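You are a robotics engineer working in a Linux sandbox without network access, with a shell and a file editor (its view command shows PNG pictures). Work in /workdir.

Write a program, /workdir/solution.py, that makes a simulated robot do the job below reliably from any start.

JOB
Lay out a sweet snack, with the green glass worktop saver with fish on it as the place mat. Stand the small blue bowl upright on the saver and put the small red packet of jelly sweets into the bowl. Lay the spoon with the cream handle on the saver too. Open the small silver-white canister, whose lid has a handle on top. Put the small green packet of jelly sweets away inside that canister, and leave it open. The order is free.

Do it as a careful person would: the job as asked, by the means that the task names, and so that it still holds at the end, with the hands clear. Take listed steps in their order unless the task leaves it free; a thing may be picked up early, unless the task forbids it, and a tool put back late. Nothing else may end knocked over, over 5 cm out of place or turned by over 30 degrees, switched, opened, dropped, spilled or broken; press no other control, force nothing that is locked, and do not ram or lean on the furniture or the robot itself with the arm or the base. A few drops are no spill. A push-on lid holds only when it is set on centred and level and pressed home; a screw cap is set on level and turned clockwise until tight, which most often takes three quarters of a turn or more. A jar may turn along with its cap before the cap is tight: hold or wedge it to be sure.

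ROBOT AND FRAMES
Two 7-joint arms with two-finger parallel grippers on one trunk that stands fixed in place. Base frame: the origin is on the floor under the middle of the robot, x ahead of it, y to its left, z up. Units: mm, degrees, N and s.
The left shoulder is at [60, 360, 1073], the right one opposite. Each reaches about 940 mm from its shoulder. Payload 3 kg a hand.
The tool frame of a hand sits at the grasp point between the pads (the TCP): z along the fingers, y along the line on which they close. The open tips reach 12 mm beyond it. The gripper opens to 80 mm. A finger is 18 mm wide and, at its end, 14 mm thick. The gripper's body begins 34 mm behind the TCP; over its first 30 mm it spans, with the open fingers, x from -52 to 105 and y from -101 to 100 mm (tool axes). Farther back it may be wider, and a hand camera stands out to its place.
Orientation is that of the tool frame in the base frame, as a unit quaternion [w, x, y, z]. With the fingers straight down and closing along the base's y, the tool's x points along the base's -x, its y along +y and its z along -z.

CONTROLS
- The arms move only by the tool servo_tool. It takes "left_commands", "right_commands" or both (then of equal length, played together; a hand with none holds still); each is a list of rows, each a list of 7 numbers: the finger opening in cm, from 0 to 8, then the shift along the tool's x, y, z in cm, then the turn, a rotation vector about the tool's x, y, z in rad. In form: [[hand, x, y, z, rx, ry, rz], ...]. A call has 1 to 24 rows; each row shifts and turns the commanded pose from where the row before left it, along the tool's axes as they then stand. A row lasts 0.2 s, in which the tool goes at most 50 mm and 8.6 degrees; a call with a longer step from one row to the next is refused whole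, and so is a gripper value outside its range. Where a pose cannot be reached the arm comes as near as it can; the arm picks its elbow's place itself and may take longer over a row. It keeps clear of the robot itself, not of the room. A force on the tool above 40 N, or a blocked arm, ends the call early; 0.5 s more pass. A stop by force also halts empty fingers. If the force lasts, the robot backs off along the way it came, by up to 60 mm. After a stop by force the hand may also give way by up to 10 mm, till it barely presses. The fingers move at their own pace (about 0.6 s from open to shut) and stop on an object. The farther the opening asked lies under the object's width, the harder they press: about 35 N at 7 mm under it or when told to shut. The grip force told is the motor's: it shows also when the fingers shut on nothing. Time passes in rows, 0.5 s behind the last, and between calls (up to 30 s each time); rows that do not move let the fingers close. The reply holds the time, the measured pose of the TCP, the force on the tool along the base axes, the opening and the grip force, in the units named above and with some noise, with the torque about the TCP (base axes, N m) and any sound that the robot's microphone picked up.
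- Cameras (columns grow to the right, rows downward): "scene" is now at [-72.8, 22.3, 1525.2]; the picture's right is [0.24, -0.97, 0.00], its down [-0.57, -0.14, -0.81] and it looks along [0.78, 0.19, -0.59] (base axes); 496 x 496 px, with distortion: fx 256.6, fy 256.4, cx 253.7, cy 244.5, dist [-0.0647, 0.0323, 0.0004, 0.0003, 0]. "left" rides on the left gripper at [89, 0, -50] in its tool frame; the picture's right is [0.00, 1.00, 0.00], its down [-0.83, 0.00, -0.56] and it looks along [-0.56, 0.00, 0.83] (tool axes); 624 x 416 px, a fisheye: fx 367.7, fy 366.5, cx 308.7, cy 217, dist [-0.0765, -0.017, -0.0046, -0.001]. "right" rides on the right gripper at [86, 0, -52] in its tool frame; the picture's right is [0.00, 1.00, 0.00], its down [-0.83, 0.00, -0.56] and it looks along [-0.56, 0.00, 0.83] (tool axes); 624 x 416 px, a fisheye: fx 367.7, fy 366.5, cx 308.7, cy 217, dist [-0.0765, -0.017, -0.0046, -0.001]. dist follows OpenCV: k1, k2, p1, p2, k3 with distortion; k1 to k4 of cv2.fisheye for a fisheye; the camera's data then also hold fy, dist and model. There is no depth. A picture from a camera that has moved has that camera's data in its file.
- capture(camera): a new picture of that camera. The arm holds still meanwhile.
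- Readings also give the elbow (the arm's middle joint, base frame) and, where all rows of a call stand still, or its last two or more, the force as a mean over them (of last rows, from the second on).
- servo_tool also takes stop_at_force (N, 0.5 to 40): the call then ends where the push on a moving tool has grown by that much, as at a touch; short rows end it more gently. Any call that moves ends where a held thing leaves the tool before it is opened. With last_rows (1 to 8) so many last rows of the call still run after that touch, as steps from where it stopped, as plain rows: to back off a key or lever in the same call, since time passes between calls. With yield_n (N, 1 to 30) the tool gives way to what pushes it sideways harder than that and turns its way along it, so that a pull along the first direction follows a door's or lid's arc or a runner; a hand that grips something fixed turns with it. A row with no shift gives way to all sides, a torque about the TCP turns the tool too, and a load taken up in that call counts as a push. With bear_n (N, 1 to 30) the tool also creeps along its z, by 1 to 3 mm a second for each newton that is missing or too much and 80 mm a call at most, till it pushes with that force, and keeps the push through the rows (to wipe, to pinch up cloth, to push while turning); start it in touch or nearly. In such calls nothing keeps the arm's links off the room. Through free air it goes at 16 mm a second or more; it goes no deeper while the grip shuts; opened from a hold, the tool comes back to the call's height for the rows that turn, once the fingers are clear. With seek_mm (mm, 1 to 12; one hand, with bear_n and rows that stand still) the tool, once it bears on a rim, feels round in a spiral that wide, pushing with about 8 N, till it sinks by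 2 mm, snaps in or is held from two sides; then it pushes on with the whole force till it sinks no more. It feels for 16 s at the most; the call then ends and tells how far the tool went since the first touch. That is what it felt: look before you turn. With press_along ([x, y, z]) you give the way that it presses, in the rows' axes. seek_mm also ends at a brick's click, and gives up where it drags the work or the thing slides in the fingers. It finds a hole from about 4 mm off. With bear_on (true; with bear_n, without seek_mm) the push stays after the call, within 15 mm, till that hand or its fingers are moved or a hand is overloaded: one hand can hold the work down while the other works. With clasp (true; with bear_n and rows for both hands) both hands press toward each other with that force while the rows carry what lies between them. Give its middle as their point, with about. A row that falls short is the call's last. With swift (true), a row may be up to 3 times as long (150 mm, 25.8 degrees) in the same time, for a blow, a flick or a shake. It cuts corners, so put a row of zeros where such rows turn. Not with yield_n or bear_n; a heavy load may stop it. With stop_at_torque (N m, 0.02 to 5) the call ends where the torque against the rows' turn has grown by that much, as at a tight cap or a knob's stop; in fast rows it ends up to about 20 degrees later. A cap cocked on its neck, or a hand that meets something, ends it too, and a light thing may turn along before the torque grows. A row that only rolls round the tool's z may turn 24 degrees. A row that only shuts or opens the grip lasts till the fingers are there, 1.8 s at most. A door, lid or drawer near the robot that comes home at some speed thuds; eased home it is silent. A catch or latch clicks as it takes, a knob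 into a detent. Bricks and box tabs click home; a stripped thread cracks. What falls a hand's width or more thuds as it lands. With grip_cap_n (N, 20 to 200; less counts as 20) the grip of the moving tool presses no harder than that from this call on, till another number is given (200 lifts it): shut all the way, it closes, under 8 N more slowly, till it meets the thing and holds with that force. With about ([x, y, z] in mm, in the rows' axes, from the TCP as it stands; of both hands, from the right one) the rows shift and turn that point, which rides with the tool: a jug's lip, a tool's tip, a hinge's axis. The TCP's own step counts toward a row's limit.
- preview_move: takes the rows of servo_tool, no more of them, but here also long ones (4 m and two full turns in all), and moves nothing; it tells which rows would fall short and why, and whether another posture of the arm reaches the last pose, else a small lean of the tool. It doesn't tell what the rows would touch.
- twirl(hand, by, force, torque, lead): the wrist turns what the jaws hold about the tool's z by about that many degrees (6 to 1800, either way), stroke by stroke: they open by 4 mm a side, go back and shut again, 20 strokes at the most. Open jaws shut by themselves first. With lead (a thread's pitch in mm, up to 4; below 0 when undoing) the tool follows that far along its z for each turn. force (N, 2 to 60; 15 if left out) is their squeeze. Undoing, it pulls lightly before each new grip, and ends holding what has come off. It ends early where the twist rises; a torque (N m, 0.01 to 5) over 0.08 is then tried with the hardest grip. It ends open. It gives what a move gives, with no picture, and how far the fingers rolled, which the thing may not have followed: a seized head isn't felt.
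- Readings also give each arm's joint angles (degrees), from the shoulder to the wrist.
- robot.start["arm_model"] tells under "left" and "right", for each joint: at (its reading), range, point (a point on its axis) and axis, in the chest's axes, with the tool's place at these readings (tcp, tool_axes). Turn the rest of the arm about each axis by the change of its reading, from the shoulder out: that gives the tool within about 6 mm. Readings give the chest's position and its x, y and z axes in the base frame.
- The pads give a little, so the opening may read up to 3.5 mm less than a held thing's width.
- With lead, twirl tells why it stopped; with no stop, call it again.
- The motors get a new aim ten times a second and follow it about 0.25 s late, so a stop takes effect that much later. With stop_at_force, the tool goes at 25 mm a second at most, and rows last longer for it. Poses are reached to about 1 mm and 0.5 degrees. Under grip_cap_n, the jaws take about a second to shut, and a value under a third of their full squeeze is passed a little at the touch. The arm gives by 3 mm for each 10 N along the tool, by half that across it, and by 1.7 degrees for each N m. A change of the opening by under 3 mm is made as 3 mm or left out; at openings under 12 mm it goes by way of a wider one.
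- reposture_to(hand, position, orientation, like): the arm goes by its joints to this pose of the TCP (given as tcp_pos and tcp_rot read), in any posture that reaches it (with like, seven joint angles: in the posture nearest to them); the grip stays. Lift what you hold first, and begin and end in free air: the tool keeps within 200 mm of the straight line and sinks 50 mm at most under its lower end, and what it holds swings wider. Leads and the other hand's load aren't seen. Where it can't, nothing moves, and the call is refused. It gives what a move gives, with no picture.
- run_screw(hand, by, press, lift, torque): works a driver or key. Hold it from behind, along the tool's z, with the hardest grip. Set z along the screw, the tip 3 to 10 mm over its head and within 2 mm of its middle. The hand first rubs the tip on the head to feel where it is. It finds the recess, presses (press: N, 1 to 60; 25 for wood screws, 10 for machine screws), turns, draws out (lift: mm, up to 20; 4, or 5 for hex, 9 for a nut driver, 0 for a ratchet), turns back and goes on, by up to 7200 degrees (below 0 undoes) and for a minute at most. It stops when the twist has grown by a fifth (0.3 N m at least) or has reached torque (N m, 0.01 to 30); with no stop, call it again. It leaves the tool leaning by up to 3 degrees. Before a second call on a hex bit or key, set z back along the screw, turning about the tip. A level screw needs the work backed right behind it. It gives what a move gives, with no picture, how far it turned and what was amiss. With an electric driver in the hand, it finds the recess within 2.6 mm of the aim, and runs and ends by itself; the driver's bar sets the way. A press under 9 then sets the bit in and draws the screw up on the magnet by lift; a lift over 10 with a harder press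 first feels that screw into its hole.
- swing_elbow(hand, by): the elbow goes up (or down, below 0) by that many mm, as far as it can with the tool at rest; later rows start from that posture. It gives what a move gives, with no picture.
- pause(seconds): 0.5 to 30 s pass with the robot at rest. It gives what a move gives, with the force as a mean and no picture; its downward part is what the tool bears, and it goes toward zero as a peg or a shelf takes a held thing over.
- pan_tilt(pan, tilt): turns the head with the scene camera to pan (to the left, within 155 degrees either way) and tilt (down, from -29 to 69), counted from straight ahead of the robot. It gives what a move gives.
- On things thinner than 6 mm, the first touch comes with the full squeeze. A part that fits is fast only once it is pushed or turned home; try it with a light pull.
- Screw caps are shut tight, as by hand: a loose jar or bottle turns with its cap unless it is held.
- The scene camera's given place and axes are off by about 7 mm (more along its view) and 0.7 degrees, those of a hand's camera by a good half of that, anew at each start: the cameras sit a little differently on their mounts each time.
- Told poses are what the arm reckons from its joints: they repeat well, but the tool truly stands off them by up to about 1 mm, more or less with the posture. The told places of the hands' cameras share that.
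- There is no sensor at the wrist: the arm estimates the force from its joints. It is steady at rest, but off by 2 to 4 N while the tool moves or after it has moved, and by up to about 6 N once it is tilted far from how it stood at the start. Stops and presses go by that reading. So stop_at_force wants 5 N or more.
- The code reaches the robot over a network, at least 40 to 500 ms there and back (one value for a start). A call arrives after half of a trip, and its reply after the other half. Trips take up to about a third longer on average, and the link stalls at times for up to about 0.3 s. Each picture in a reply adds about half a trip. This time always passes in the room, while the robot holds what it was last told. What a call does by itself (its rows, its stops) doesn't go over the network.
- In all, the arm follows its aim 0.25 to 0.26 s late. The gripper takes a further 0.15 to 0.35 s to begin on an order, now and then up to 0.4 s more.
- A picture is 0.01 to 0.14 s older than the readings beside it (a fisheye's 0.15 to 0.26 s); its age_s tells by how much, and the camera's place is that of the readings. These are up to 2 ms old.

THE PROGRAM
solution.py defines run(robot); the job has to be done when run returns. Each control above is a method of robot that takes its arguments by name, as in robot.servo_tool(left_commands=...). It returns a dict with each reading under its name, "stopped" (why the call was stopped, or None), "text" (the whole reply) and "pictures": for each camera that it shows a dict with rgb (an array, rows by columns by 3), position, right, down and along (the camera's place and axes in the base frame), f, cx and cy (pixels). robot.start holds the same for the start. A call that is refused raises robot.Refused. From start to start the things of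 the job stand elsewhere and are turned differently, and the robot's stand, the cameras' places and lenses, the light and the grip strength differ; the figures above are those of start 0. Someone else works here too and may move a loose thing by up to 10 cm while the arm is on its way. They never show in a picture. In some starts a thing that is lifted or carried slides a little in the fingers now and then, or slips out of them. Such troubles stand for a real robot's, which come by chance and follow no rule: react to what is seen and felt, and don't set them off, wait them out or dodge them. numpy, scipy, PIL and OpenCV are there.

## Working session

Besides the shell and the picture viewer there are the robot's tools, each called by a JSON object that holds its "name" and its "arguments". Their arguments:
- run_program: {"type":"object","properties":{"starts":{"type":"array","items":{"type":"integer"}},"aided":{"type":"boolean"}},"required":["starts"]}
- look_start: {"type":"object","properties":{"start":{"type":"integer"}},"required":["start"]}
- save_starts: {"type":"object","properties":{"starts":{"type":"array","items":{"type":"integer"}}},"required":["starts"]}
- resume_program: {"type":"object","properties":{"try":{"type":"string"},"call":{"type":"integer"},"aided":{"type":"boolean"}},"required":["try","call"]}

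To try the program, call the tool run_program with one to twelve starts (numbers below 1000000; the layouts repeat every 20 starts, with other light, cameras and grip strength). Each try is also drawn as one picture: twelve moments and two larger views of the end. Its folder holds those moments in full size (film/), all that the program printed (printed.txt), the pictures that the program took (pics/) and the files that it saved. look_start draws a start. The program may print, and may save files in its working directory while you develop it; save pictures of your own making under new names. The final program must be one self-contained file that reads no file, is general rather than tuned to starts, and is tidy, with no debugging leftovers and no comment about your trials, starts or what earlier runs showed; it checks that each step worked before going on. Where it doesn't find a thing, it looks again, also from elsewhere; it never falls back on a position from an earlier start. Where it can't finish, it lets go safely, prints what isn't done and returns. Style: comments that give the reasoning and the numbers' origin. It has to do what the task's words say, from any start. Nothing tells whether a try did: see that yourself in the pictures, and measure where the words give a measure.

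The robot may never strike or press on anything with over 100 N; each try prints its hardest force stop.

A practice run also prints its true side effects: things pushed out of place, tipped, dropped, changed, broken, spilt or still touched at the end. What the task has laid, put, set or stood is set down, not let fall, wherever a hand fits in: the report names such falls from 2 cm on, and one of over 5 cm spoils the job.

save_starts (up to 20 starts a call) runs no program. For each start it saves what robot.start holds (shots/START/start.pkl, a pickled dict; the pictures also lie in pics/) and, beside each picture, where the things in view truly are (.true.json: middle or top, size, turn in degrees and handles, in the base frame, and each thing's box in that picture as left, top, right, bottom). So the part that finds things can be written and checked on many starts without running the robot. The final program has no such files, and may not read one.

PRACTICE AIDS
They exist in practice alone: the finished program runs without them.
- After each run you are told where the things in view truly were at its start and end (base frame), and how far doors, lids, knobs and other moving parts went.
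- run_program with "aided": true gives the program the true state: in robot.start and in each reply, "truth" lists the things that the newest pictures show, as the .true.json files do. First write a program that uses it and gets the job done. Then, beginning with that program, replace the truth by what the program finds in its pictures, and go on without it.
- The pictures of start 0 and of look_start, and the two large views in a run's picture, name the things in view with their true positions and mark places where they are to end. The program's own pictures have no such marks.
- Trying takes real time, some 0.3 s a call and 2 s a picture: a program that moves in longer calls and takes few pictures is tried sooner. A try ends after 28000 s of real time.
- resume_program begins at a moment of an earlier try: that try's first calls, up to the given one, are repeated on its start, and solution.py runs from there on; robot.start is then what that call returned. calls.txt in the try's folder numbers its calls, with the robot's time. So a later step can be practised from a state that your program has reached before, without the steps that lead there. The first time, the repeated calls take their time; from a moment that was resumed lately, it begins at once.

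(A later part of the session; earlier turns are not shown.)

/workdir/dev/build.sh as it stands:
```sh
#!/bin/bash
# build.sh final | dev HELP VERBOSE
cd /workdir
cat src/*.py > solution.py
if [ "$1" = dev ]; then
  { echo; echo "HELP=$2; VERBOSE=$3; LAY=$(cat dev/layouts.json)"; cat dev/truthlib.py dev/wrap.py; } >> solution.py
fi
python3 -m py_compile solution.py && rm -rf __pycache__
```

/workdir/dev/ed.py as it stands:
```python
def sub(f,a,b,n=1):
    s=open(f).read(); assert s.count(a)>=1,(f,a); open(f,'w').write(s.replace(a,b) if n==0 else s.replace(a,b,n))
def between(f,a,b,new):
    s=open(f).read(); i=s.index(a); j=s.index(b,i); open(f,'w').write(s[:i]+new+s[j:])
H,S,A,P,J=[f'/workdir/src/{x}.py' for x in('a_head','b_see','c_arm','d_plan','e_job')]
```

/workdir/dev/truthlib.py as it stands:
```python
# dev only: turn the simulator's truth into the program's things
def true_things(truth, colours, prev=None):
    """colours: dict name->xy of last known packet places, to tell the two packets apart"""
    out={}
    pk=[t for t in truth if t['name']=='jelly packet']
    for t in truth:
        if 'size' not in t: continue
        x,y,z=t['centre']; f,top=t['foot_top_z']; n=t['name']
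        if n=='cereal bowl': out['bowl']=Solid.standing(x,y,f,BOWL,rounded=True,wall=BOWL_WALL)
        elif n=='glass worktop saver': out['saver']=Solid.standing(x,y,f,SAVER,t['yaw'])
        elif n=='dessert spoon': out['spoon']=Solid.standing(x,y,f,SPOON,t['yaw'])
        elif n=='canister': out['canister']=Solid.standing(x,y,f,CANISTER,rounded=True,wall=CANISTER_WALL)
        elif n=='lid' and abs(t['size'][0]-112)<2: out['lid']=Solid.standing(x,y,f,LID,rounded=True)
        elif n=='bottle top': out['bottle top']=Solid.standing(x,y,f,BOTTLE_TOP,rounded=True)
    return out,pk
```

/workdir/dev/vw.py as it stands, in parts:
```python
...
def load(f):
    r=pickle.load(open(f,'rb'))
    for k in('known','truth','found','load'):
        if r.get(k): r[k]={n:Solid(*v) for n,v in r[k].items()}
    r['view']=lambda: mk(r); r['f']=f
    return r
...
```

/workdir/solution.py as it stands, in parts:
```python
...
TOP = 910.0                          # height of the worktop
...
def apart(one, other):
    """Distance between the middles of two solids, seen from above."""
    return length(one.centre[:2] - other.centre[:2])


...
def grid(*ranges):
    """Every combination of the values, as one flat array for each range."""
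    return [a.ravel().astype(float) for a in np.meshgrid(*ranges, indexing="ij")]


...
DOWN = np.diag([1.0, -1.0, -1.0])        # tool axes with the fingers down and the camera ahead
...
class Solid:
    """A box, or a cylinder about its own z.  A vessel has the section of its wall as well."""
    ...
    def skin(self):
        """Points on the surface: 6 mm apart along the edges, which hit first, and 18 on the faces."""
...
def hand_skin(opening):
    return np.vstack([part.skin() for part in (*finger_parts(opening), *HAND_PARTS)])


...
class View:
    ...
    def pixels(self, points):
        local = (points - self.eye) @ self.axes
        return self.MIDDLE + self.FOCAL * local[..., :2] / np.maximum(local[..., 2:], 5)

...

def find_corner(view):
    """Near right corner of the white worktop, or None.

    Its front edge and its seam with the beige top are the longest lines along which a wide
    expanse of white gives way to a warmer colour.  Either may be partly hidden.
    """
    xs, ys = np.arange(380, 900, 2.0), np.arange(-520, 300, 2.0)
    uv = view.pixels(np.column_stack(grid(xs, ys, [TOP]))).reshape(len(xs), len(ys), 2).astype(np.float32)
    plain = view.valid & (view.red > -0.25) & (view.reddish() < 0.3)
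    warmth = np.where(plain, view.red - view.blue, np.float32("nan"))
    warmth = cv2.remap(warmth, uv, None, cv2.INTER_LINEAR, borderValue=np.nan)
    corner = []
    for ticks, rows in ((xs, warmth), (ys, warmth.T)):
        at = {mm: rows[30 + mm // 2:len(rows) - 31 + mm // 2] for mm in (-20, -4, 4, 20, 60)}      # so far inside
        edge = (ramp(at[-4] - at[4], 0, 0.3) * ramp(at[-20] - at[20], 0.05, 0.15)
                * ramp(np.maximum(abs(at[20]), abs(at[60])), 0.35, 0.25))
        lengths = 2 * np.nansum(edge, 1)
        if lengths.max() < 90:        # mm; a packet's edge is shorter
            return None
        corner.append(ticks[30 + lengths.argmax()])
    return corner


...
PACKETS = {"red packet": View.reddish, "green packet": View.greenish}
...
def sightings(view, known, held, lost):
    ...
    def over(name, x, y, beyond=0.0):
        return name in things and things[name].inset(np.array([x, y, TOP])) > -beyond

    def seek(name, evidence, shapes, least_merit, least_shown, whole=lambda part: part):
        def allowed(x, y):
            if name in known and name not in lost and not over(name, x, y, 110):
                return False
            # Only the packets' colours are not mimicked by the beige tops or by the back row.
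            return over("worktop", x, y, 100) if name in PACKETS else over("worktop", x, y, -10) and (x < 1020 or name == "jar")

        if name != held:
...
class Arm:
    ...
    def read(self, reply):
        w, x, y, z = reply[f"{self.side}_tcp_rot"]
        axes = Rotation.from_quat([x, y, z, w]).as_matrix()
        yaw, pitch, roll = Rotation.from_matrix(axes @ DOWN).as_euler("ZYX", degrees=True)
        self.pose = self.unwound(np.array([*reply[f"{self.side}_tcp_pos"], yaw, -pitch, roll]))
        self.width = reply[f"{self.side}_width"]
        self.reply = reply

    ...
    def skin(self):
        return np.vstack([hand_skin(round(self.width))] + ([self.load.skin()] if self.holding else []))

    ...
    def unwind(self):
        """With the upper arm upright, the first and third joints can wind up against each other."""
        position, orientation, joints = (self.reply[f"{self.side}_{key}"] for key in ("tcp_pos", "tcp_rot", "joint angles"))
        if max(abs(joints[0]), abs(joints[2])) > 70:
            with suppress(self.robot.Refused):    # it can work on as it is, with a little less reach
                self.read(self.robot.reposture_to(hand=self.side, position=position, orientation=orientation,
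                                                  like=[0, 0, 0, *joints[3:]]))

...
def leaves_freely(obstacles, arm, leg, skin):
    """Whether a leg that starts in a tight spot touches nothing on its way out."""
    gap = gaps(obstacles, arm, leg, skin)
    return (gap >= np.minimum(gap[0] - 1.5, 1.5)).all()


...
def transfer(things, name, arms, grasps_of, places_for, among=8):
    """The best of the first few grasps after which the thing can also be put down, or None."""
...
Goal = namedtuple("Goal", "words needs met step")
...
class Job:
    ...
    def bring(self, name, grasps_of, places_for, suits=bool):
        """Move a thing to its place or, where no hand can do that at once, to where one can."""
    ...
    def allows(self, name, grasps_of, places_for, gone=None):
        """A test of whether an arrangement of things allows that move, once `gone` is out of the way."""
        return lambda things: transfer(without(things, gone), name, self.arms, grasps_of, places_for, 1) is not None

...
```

View /workdir/v/a.png

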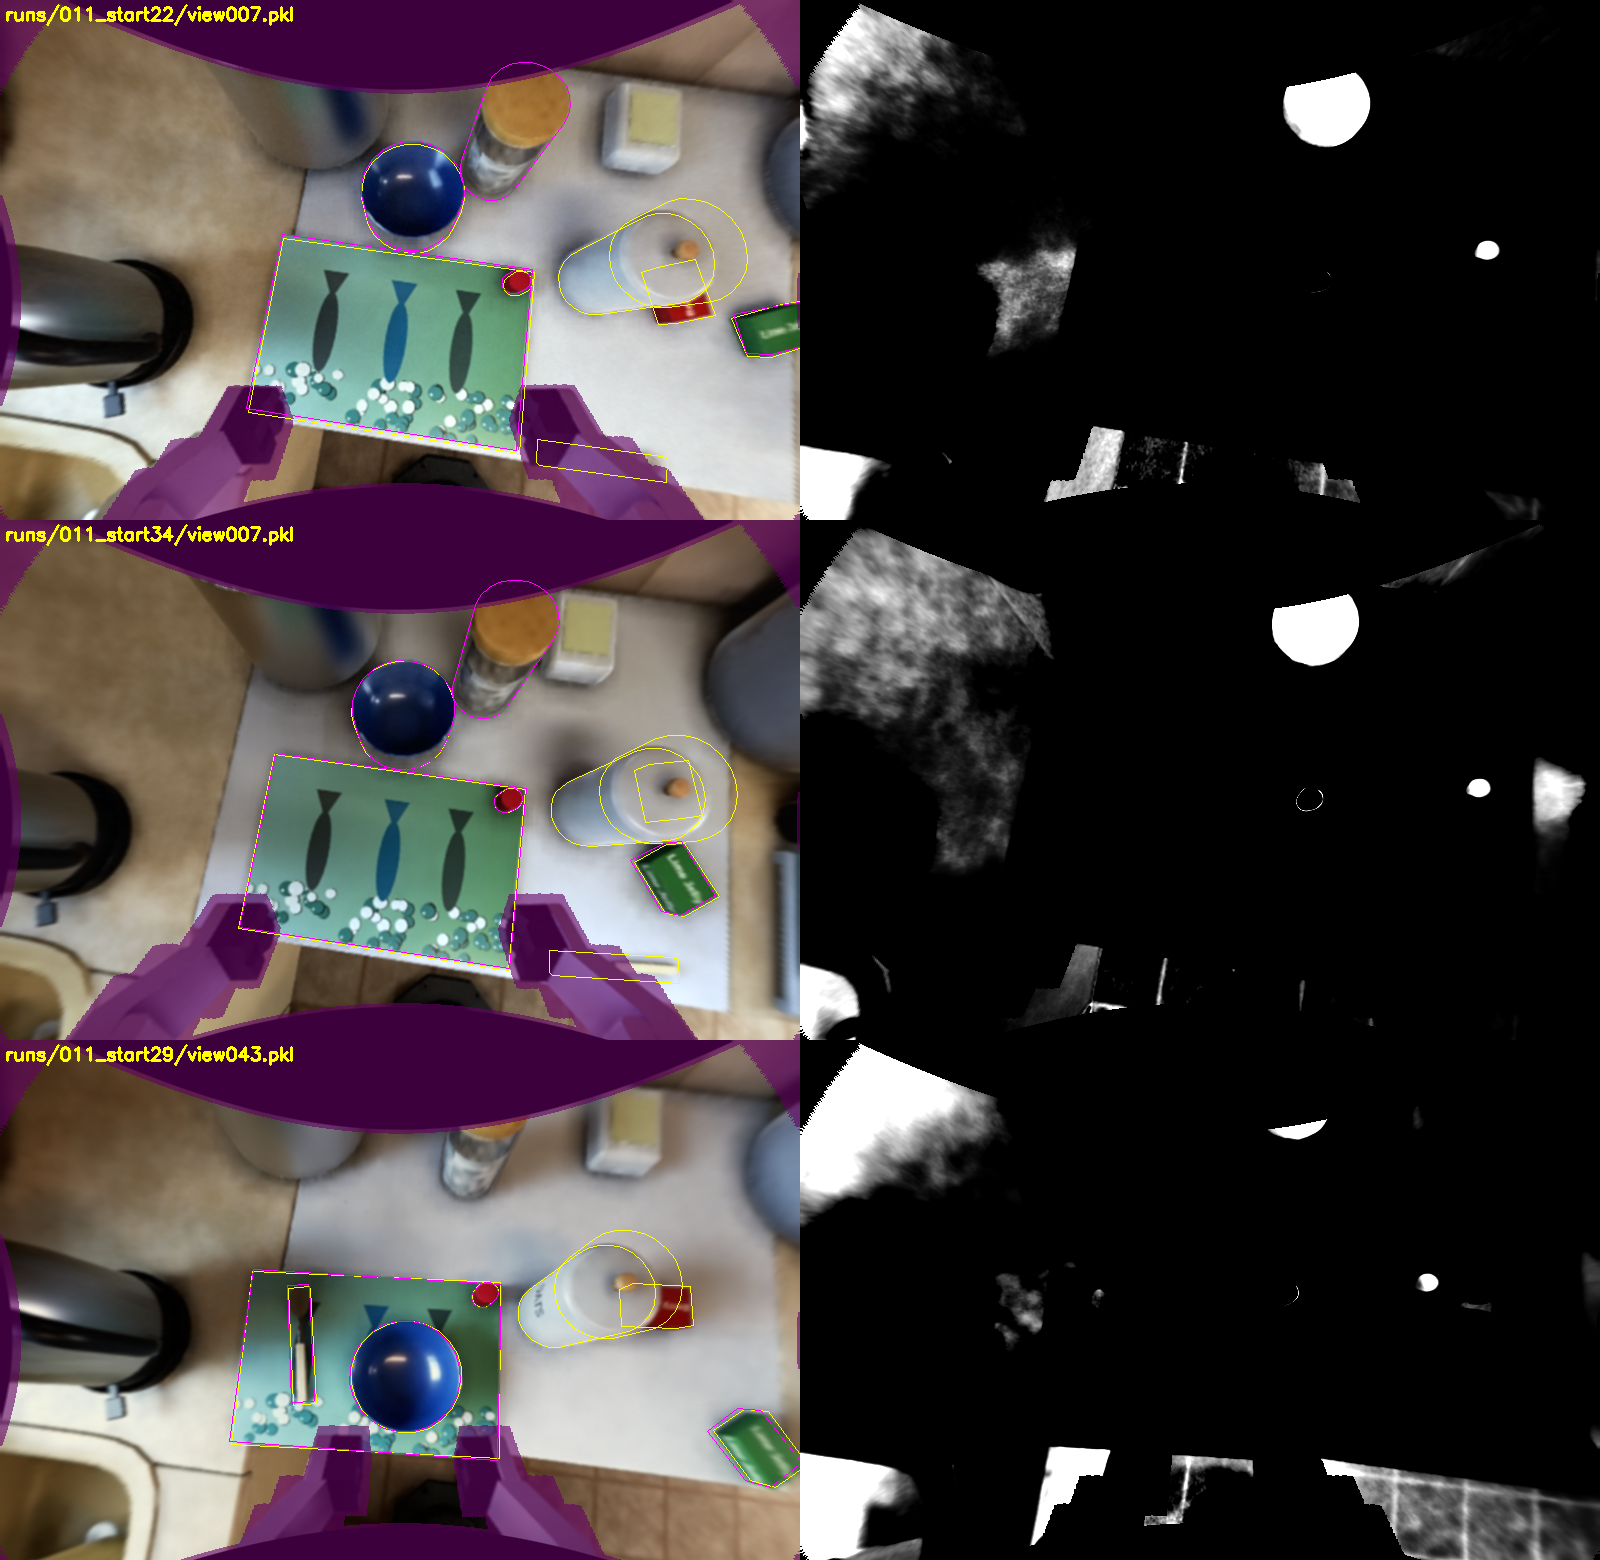

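```bash
cd /workdir; (timeout 560 python3 dev/mock.py 0 1 2 3 4 5 6 7 2>&1 | tail -40); awk 'length>120{print FILENAME": "FNR": "length}' src/*.py; python3 -m pyflakes solution.py 2>&1 | head
```

```text
   put bowl l [556. 157. 961. 105.  -0. -21.] fall -2
   take red packet r [ 729. -306.  931. -120.   24.    0.]
   put red packet r [614. 178. 956. -20.  24.   0.] fall -1
   take green packet r [ 710. -143.  928.   88.   45.    0.]
   put green packet r [ 646. -117.  965.  160.  -45.   -0.] fall -2
   take lid r [ 897.  -63. 1074.   20.   42.    0.]
   put lid r [ 779. -206.  951.   -0.   42.    0.] fall -2
   take green packet r [ 649. -118.  992. -102.   34.   -0.]
   put green packet r [ 899.  -62. 1032.   20.   34.    0.] fall 40
== 6 None unmet [] sim 282s calls 110 pics 26 cpu 25s takes 7
   press spoon l [603.  25. 931. 135. -10.   0.]
   take spoon l [566. -22. 926.  78.  12.  -0.]
   put spoon l [630. 428. 930.  15.  12.  -0.] fall -2
   take bowl l [836. 349. 957.  90.  -0. -21.]
   put bowl l [603. 266. 961. 105.  -0. -21.] fall -2
   take red packet r [ 718.  -94.  931. -104.  -12.    0.]
   put red packet r [ 830. -146.  929. -160.  -12.    0.] fall -2
   take red packet r [ 812. -153.  931.   20.   36.    0.]
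   put red packet r [678. 290. 956.  40.  36.   0.] fall -1
   take green packet l [ 594. -130.  928.   -2.   45.    0.]
   put green packet l [ 602. -112.  971.  180.  -45.    0.] fall -2
   take lid r [ 725.   16. 1073.  -10.   20.    0.]
   put lid r [ 736. -178.  951.  -20.   20.   -0.] fall -2
   take green packet r [ 605. -112.  992.  -90.    8.    0.]
   put green packet r [ 726.   16. 1017.   20.    8.    0.] fall 25
== 7 None unmet [] sim 249s calls 98 pics 24 cpu 16s takes 7
   take spoon l [569. -99. 924.  79.  -0.   0.]
   put spoon l [668. 348. 928.  -0.  -0.   0.] fall -2
   take bowl l [836. 253. 957.  90.  -0. -21.]
   put bowl l [601. 188. 961.  90.  -0. -21.] fall -2
   take red packet l [713. -47. 931.  93. -12.   0.]
   put red packet l [670. 188. 956.  90. -12.   0.] fall -1
   take green packet r [ 688. -228.  931. -115.    0.    0.]
   put green packet r [ 671.  -46.  929. -120.   -0.    0.] fall -2
   take green packet l [ 681.  -29.  928. -120.   40.    0.]
   put green packet l [ 668.  -47.  971. -160.  -50.   -0.] fall -2
   take lid r [ 810. -184. 1073.  -20.   20.   -0.]
   put lid r [ 626. -178.  951.   -0.   20.   -0.] fall -2
   take green packet r [671. -46. 992. -70.   8.   0.]
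   put green packet r [ 811. -184. 1017.   10.    8.    0.] fall 25
src/a_head.py: 174: 122
src/b_see.py: 134: 126
src/b_see.py: 222: 127
src/b_see.py: 264: 124
src/b_see.py: 314: 128
src/c_arm.py: 143: 124
src/d_plan.py: 104: 121
src/e_job.py: 31: 121
src/e_job.py: 32: 121
src/e_job.py: 114: 123
src/e_job.py: 250: 123
src/e_job.py: 270: 129
python3.13: No module named pyflakes
```

```bash
cd /workdir; for f in src/*.py; do awk -v f=$f 'length>120{print f": "FNR": "$0}' $f; done
```

```text
src/a_head.py: 174:         return Solid(self.centre, self.size[order], axes if up @ axes[:, 2] > 0 else axes @ DOWN, self.rounded, self.wall)
src/b_see.py: 134:         return [cv2.convexHull(contour) for contour in cv2.findContours(marked, cv2.RETR_EXTERNAL, cv2.CHAIN_APPROX_SIMPLE)[0]
src/b_see.py: 222:             return cv2.medianBlur(np.clip(values * scale + 128, 0, 255).astype(np.uint8), 91) / np.float32(scale) - 128 / scale
src/b_see.py: 264:         inner, outer = (cv2.remap(light, uv.astype(np.float32), None, cv2.INTER_LINEAR, borderValue=np.nan) for uv in rings)
src/b_see.py: 314:             return over("worktop", x, y, 100) if name in PACKETS else over("worktop", x, y, -10) and (x < 1020 or name == "jar")
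src/c_arm.py: 143:         position, orientation, joints = (self.reply[f"{self.side}_{key}"] for key in ("tcp_pos", "tcp_rot", "joint angles"))
src/d_plan.py: 104:         if puts.get(hold) and leaves_freely(others, arm, lift, np.vstack([hand_skin(round(grasps.width)), load.skin()])):
src/e_job.py: 31:             Goal("lay the spoon on the saver", ("saver", "spoon"), partial(self.lies_on_saver, "spoon"), self.lay_spoon),
src/e_job.py: 32:             Goal("stand the bowl on the saver", ("saver", "bowl"), partial(self.lies_on_saver, "bowl"), self.stand_bowl),
src/e_job.py: 114:             plan = (self.things[name].size == size).all() and transfer(self.things, name, self.arms, grasps_of, places_for)
src/e_job.py: 250:         return apart(self.things[name], self.things[vessel]) < 35 and self.things[name].centre[2] < self.things[vessel].top
src/e_job.py: 270:             self.bring("green packet", tipping_grasps, tipped_aside, self.allows("green packet", top_grasps, in_canister, "lid"))
```

```bash
cd /workdir; cat > /tmp/e.py <<'EOF'
exec(open('/workdir/dev/ed.py').read())
sub(H,'''        return Solid(self.centre, self.size[order], axes if up @ axes[:, 2] > 0 else axes @ DOWN, self.rounded, self.wall)
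''','''        axes = axes if up @ axes[:, 2] > 0 else axes @ DOWN
        return Solid(self.centre, self.size[order], axes, self.rounded, self.wall)
''')
sub(S,'''        return [cv2.convexHull(contour) for contour in cv2.findContours(marked, cv2.RETR_EXTERNAL, cv2.CHAIN_APPROX_SIMPLE)[0]
                if cv2.contourArea(contour) > 40]
''','''        contours = cv2.findContours(marked, cv2.RETR_EXTERNAL, cv2.CHAIN_APPROX_SIMPLE)[0]
        return [cv2.convexHull(contour) for contour in contours if cv2.contourArea(contour) > 40]
''')
sub(S,'''            return cv2.medianBlur(np.clip(values * scale + 128, 0, 255).astype(np.uint8), 91) / np.float32(scale) - 128 / scale
''','''            levels = np.clip(values * scale + 128, 0, 255).astype(np.uint8)       # a wide median needs bytes
            return (cv2.medianBlur(levels, 91) - np.float32(128)) / scale
''')
sub(S,'''        inner, outer = (cv2.remap(light, uv.astype(np.float32), None, cv2.INTER_LINEAR, borderValue=np.nan) for uv in rings)
''','''        inner, outer = (sampled(light, uv) for uv in rings)
''')
sub(S,'''    uv = view.pixels(np.column_stack(grid(xs, ys, [TOP]))).reshape(len(xs), len(ys), 2).astype(np.float32)
''','''    uv = view.pixels(np.column_stack(grid(xs, ys, [TOP]))).reshape(len(xs), len(ys), 2)
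''')
sub(S,'''    warmth = np.where(plain, view.red - view.blue, np.float32("nan"))
    warmth = cv2.remap(warmth, uv, None, cv2.INTER_LINEAR, borderValue=np.nan)
''','''    warmth = sampled(np.where(plain, view.red - view.blue, np.float32("nan")), uv)
''')
sub(S,'''def find_corner(view):''','''def sampled(values, pixels):
    """A view's values at a table of pixels, NaN outside the view."""
    return cv2.remap(values, pixels.astype(np.float32), None, cv2.INTER_LINEAR, borderValue=np.nan)


def find_corner(view):''')
sub(S,'''            # Only the packets' colours are not mimicked by the beige tops or by the back row.
            return over("worktop", x, y, 100) if name in PACKETS else over("worktop", x, y, -10) and (x < 1020 or name == "jar")
''','''            if name in PACKETS:       # only their colours are not mimicked by the beige tops or the back row
                return over("worktop", x, y, 100)
            return over("worktop", x, y, -10) and (x < 1020 or name == "jar")
''')
sub(A,'''        position, orientation, joints = (self.reply[f"{self.side}_{key}"] for key in ("tcp_pos", "tcp_rot", "joint angles"))
''','''        position, quaternion = self.reply[f"{self.side}_tcp_pos"], self.reply[f"{self.side}_tcp_rot"]
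        joints = self.reply[f"{self.side}_joint angles"]
''')
sub(A,'orientation=orientation','orientation=quaternion')
sub(P,'''        if puts.get(hold) and leaves_freely(others, arm, lift, np.vstack([hand_skin(round(grasps.width)), load.skin()])):
''','''        skin = np.vstack([hand_skin(round(grasps.width)), load.skin()])
        if puts.get(hold) and leaves_freely(others, arm, lift, skin):
''')
sub(J,'''            Goal("lay the spoon on the saver", ("saver", "spoon"), partial(self.lies_on_saver, "spoon"), self.lay_spoon),
            Goal("stand the bowl on the saver", ("saver", "bowl"), partial(self.lies_on_saver, "bowl"), self.stand_bowl),
''','''            Goal("lay the spoon on the saver", ("saver", "spoon"),
                 partial(self.lies_on_saver, "spoon"), self.lay_spoon),
            Goal("stand the bowl on the saver", ("saver", "bowl"),
                 partial(self.lies_on_saver, "bowl"), self.stand_bowl),
''')
sub(J,'''            plan = (self.things[name].size == size).all() and transfer(self.things, name, self.arms, grasps_of, places_for)
''','''            same_way_up = (self.things[name].size == size).all()
            plan = same_way_up and transfer(self.things, name, self.arms, grasps_of, places_for)
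''')
sub(J,'''        return apart(self.things[name], self.things[vessel]) < 35 and self.things[name].centre[2] < self.things[vessel].top
''','''        inner, outer = self.things[name], self.things[vessel]
        return apart(inner, outer) < 35 and inner.centre[2] < outer.top
''')
sub(J,'''            self.bring("green packet", tipping_grasps, tipped_aside, self.allows("green packet", top_grasps, in_canister, "lid"))
''','''            handy = self.allows("green packet", top_grasps, in_canister, gone="lid")
            self.bring("green packet", tipping_grasps, tipped_aside, handy)
''')
EOF
python3 /tmp/e.py && dev/build.sh final && awk 'length>120' solution.py; python3 dev/ev.py 10 -q 2>&1 | tail -1; timeout 200 python3 dev/mock.py 8 9 | grep ==
```

```text
views 161 bad 3 missed 53
== 8 None unmet [] sim 236s calls 94 pics 24 cpu 24s takes 7
== 9 None unmet [] sim 238s calls 92 pics 21 cpu 14s takes 6
```

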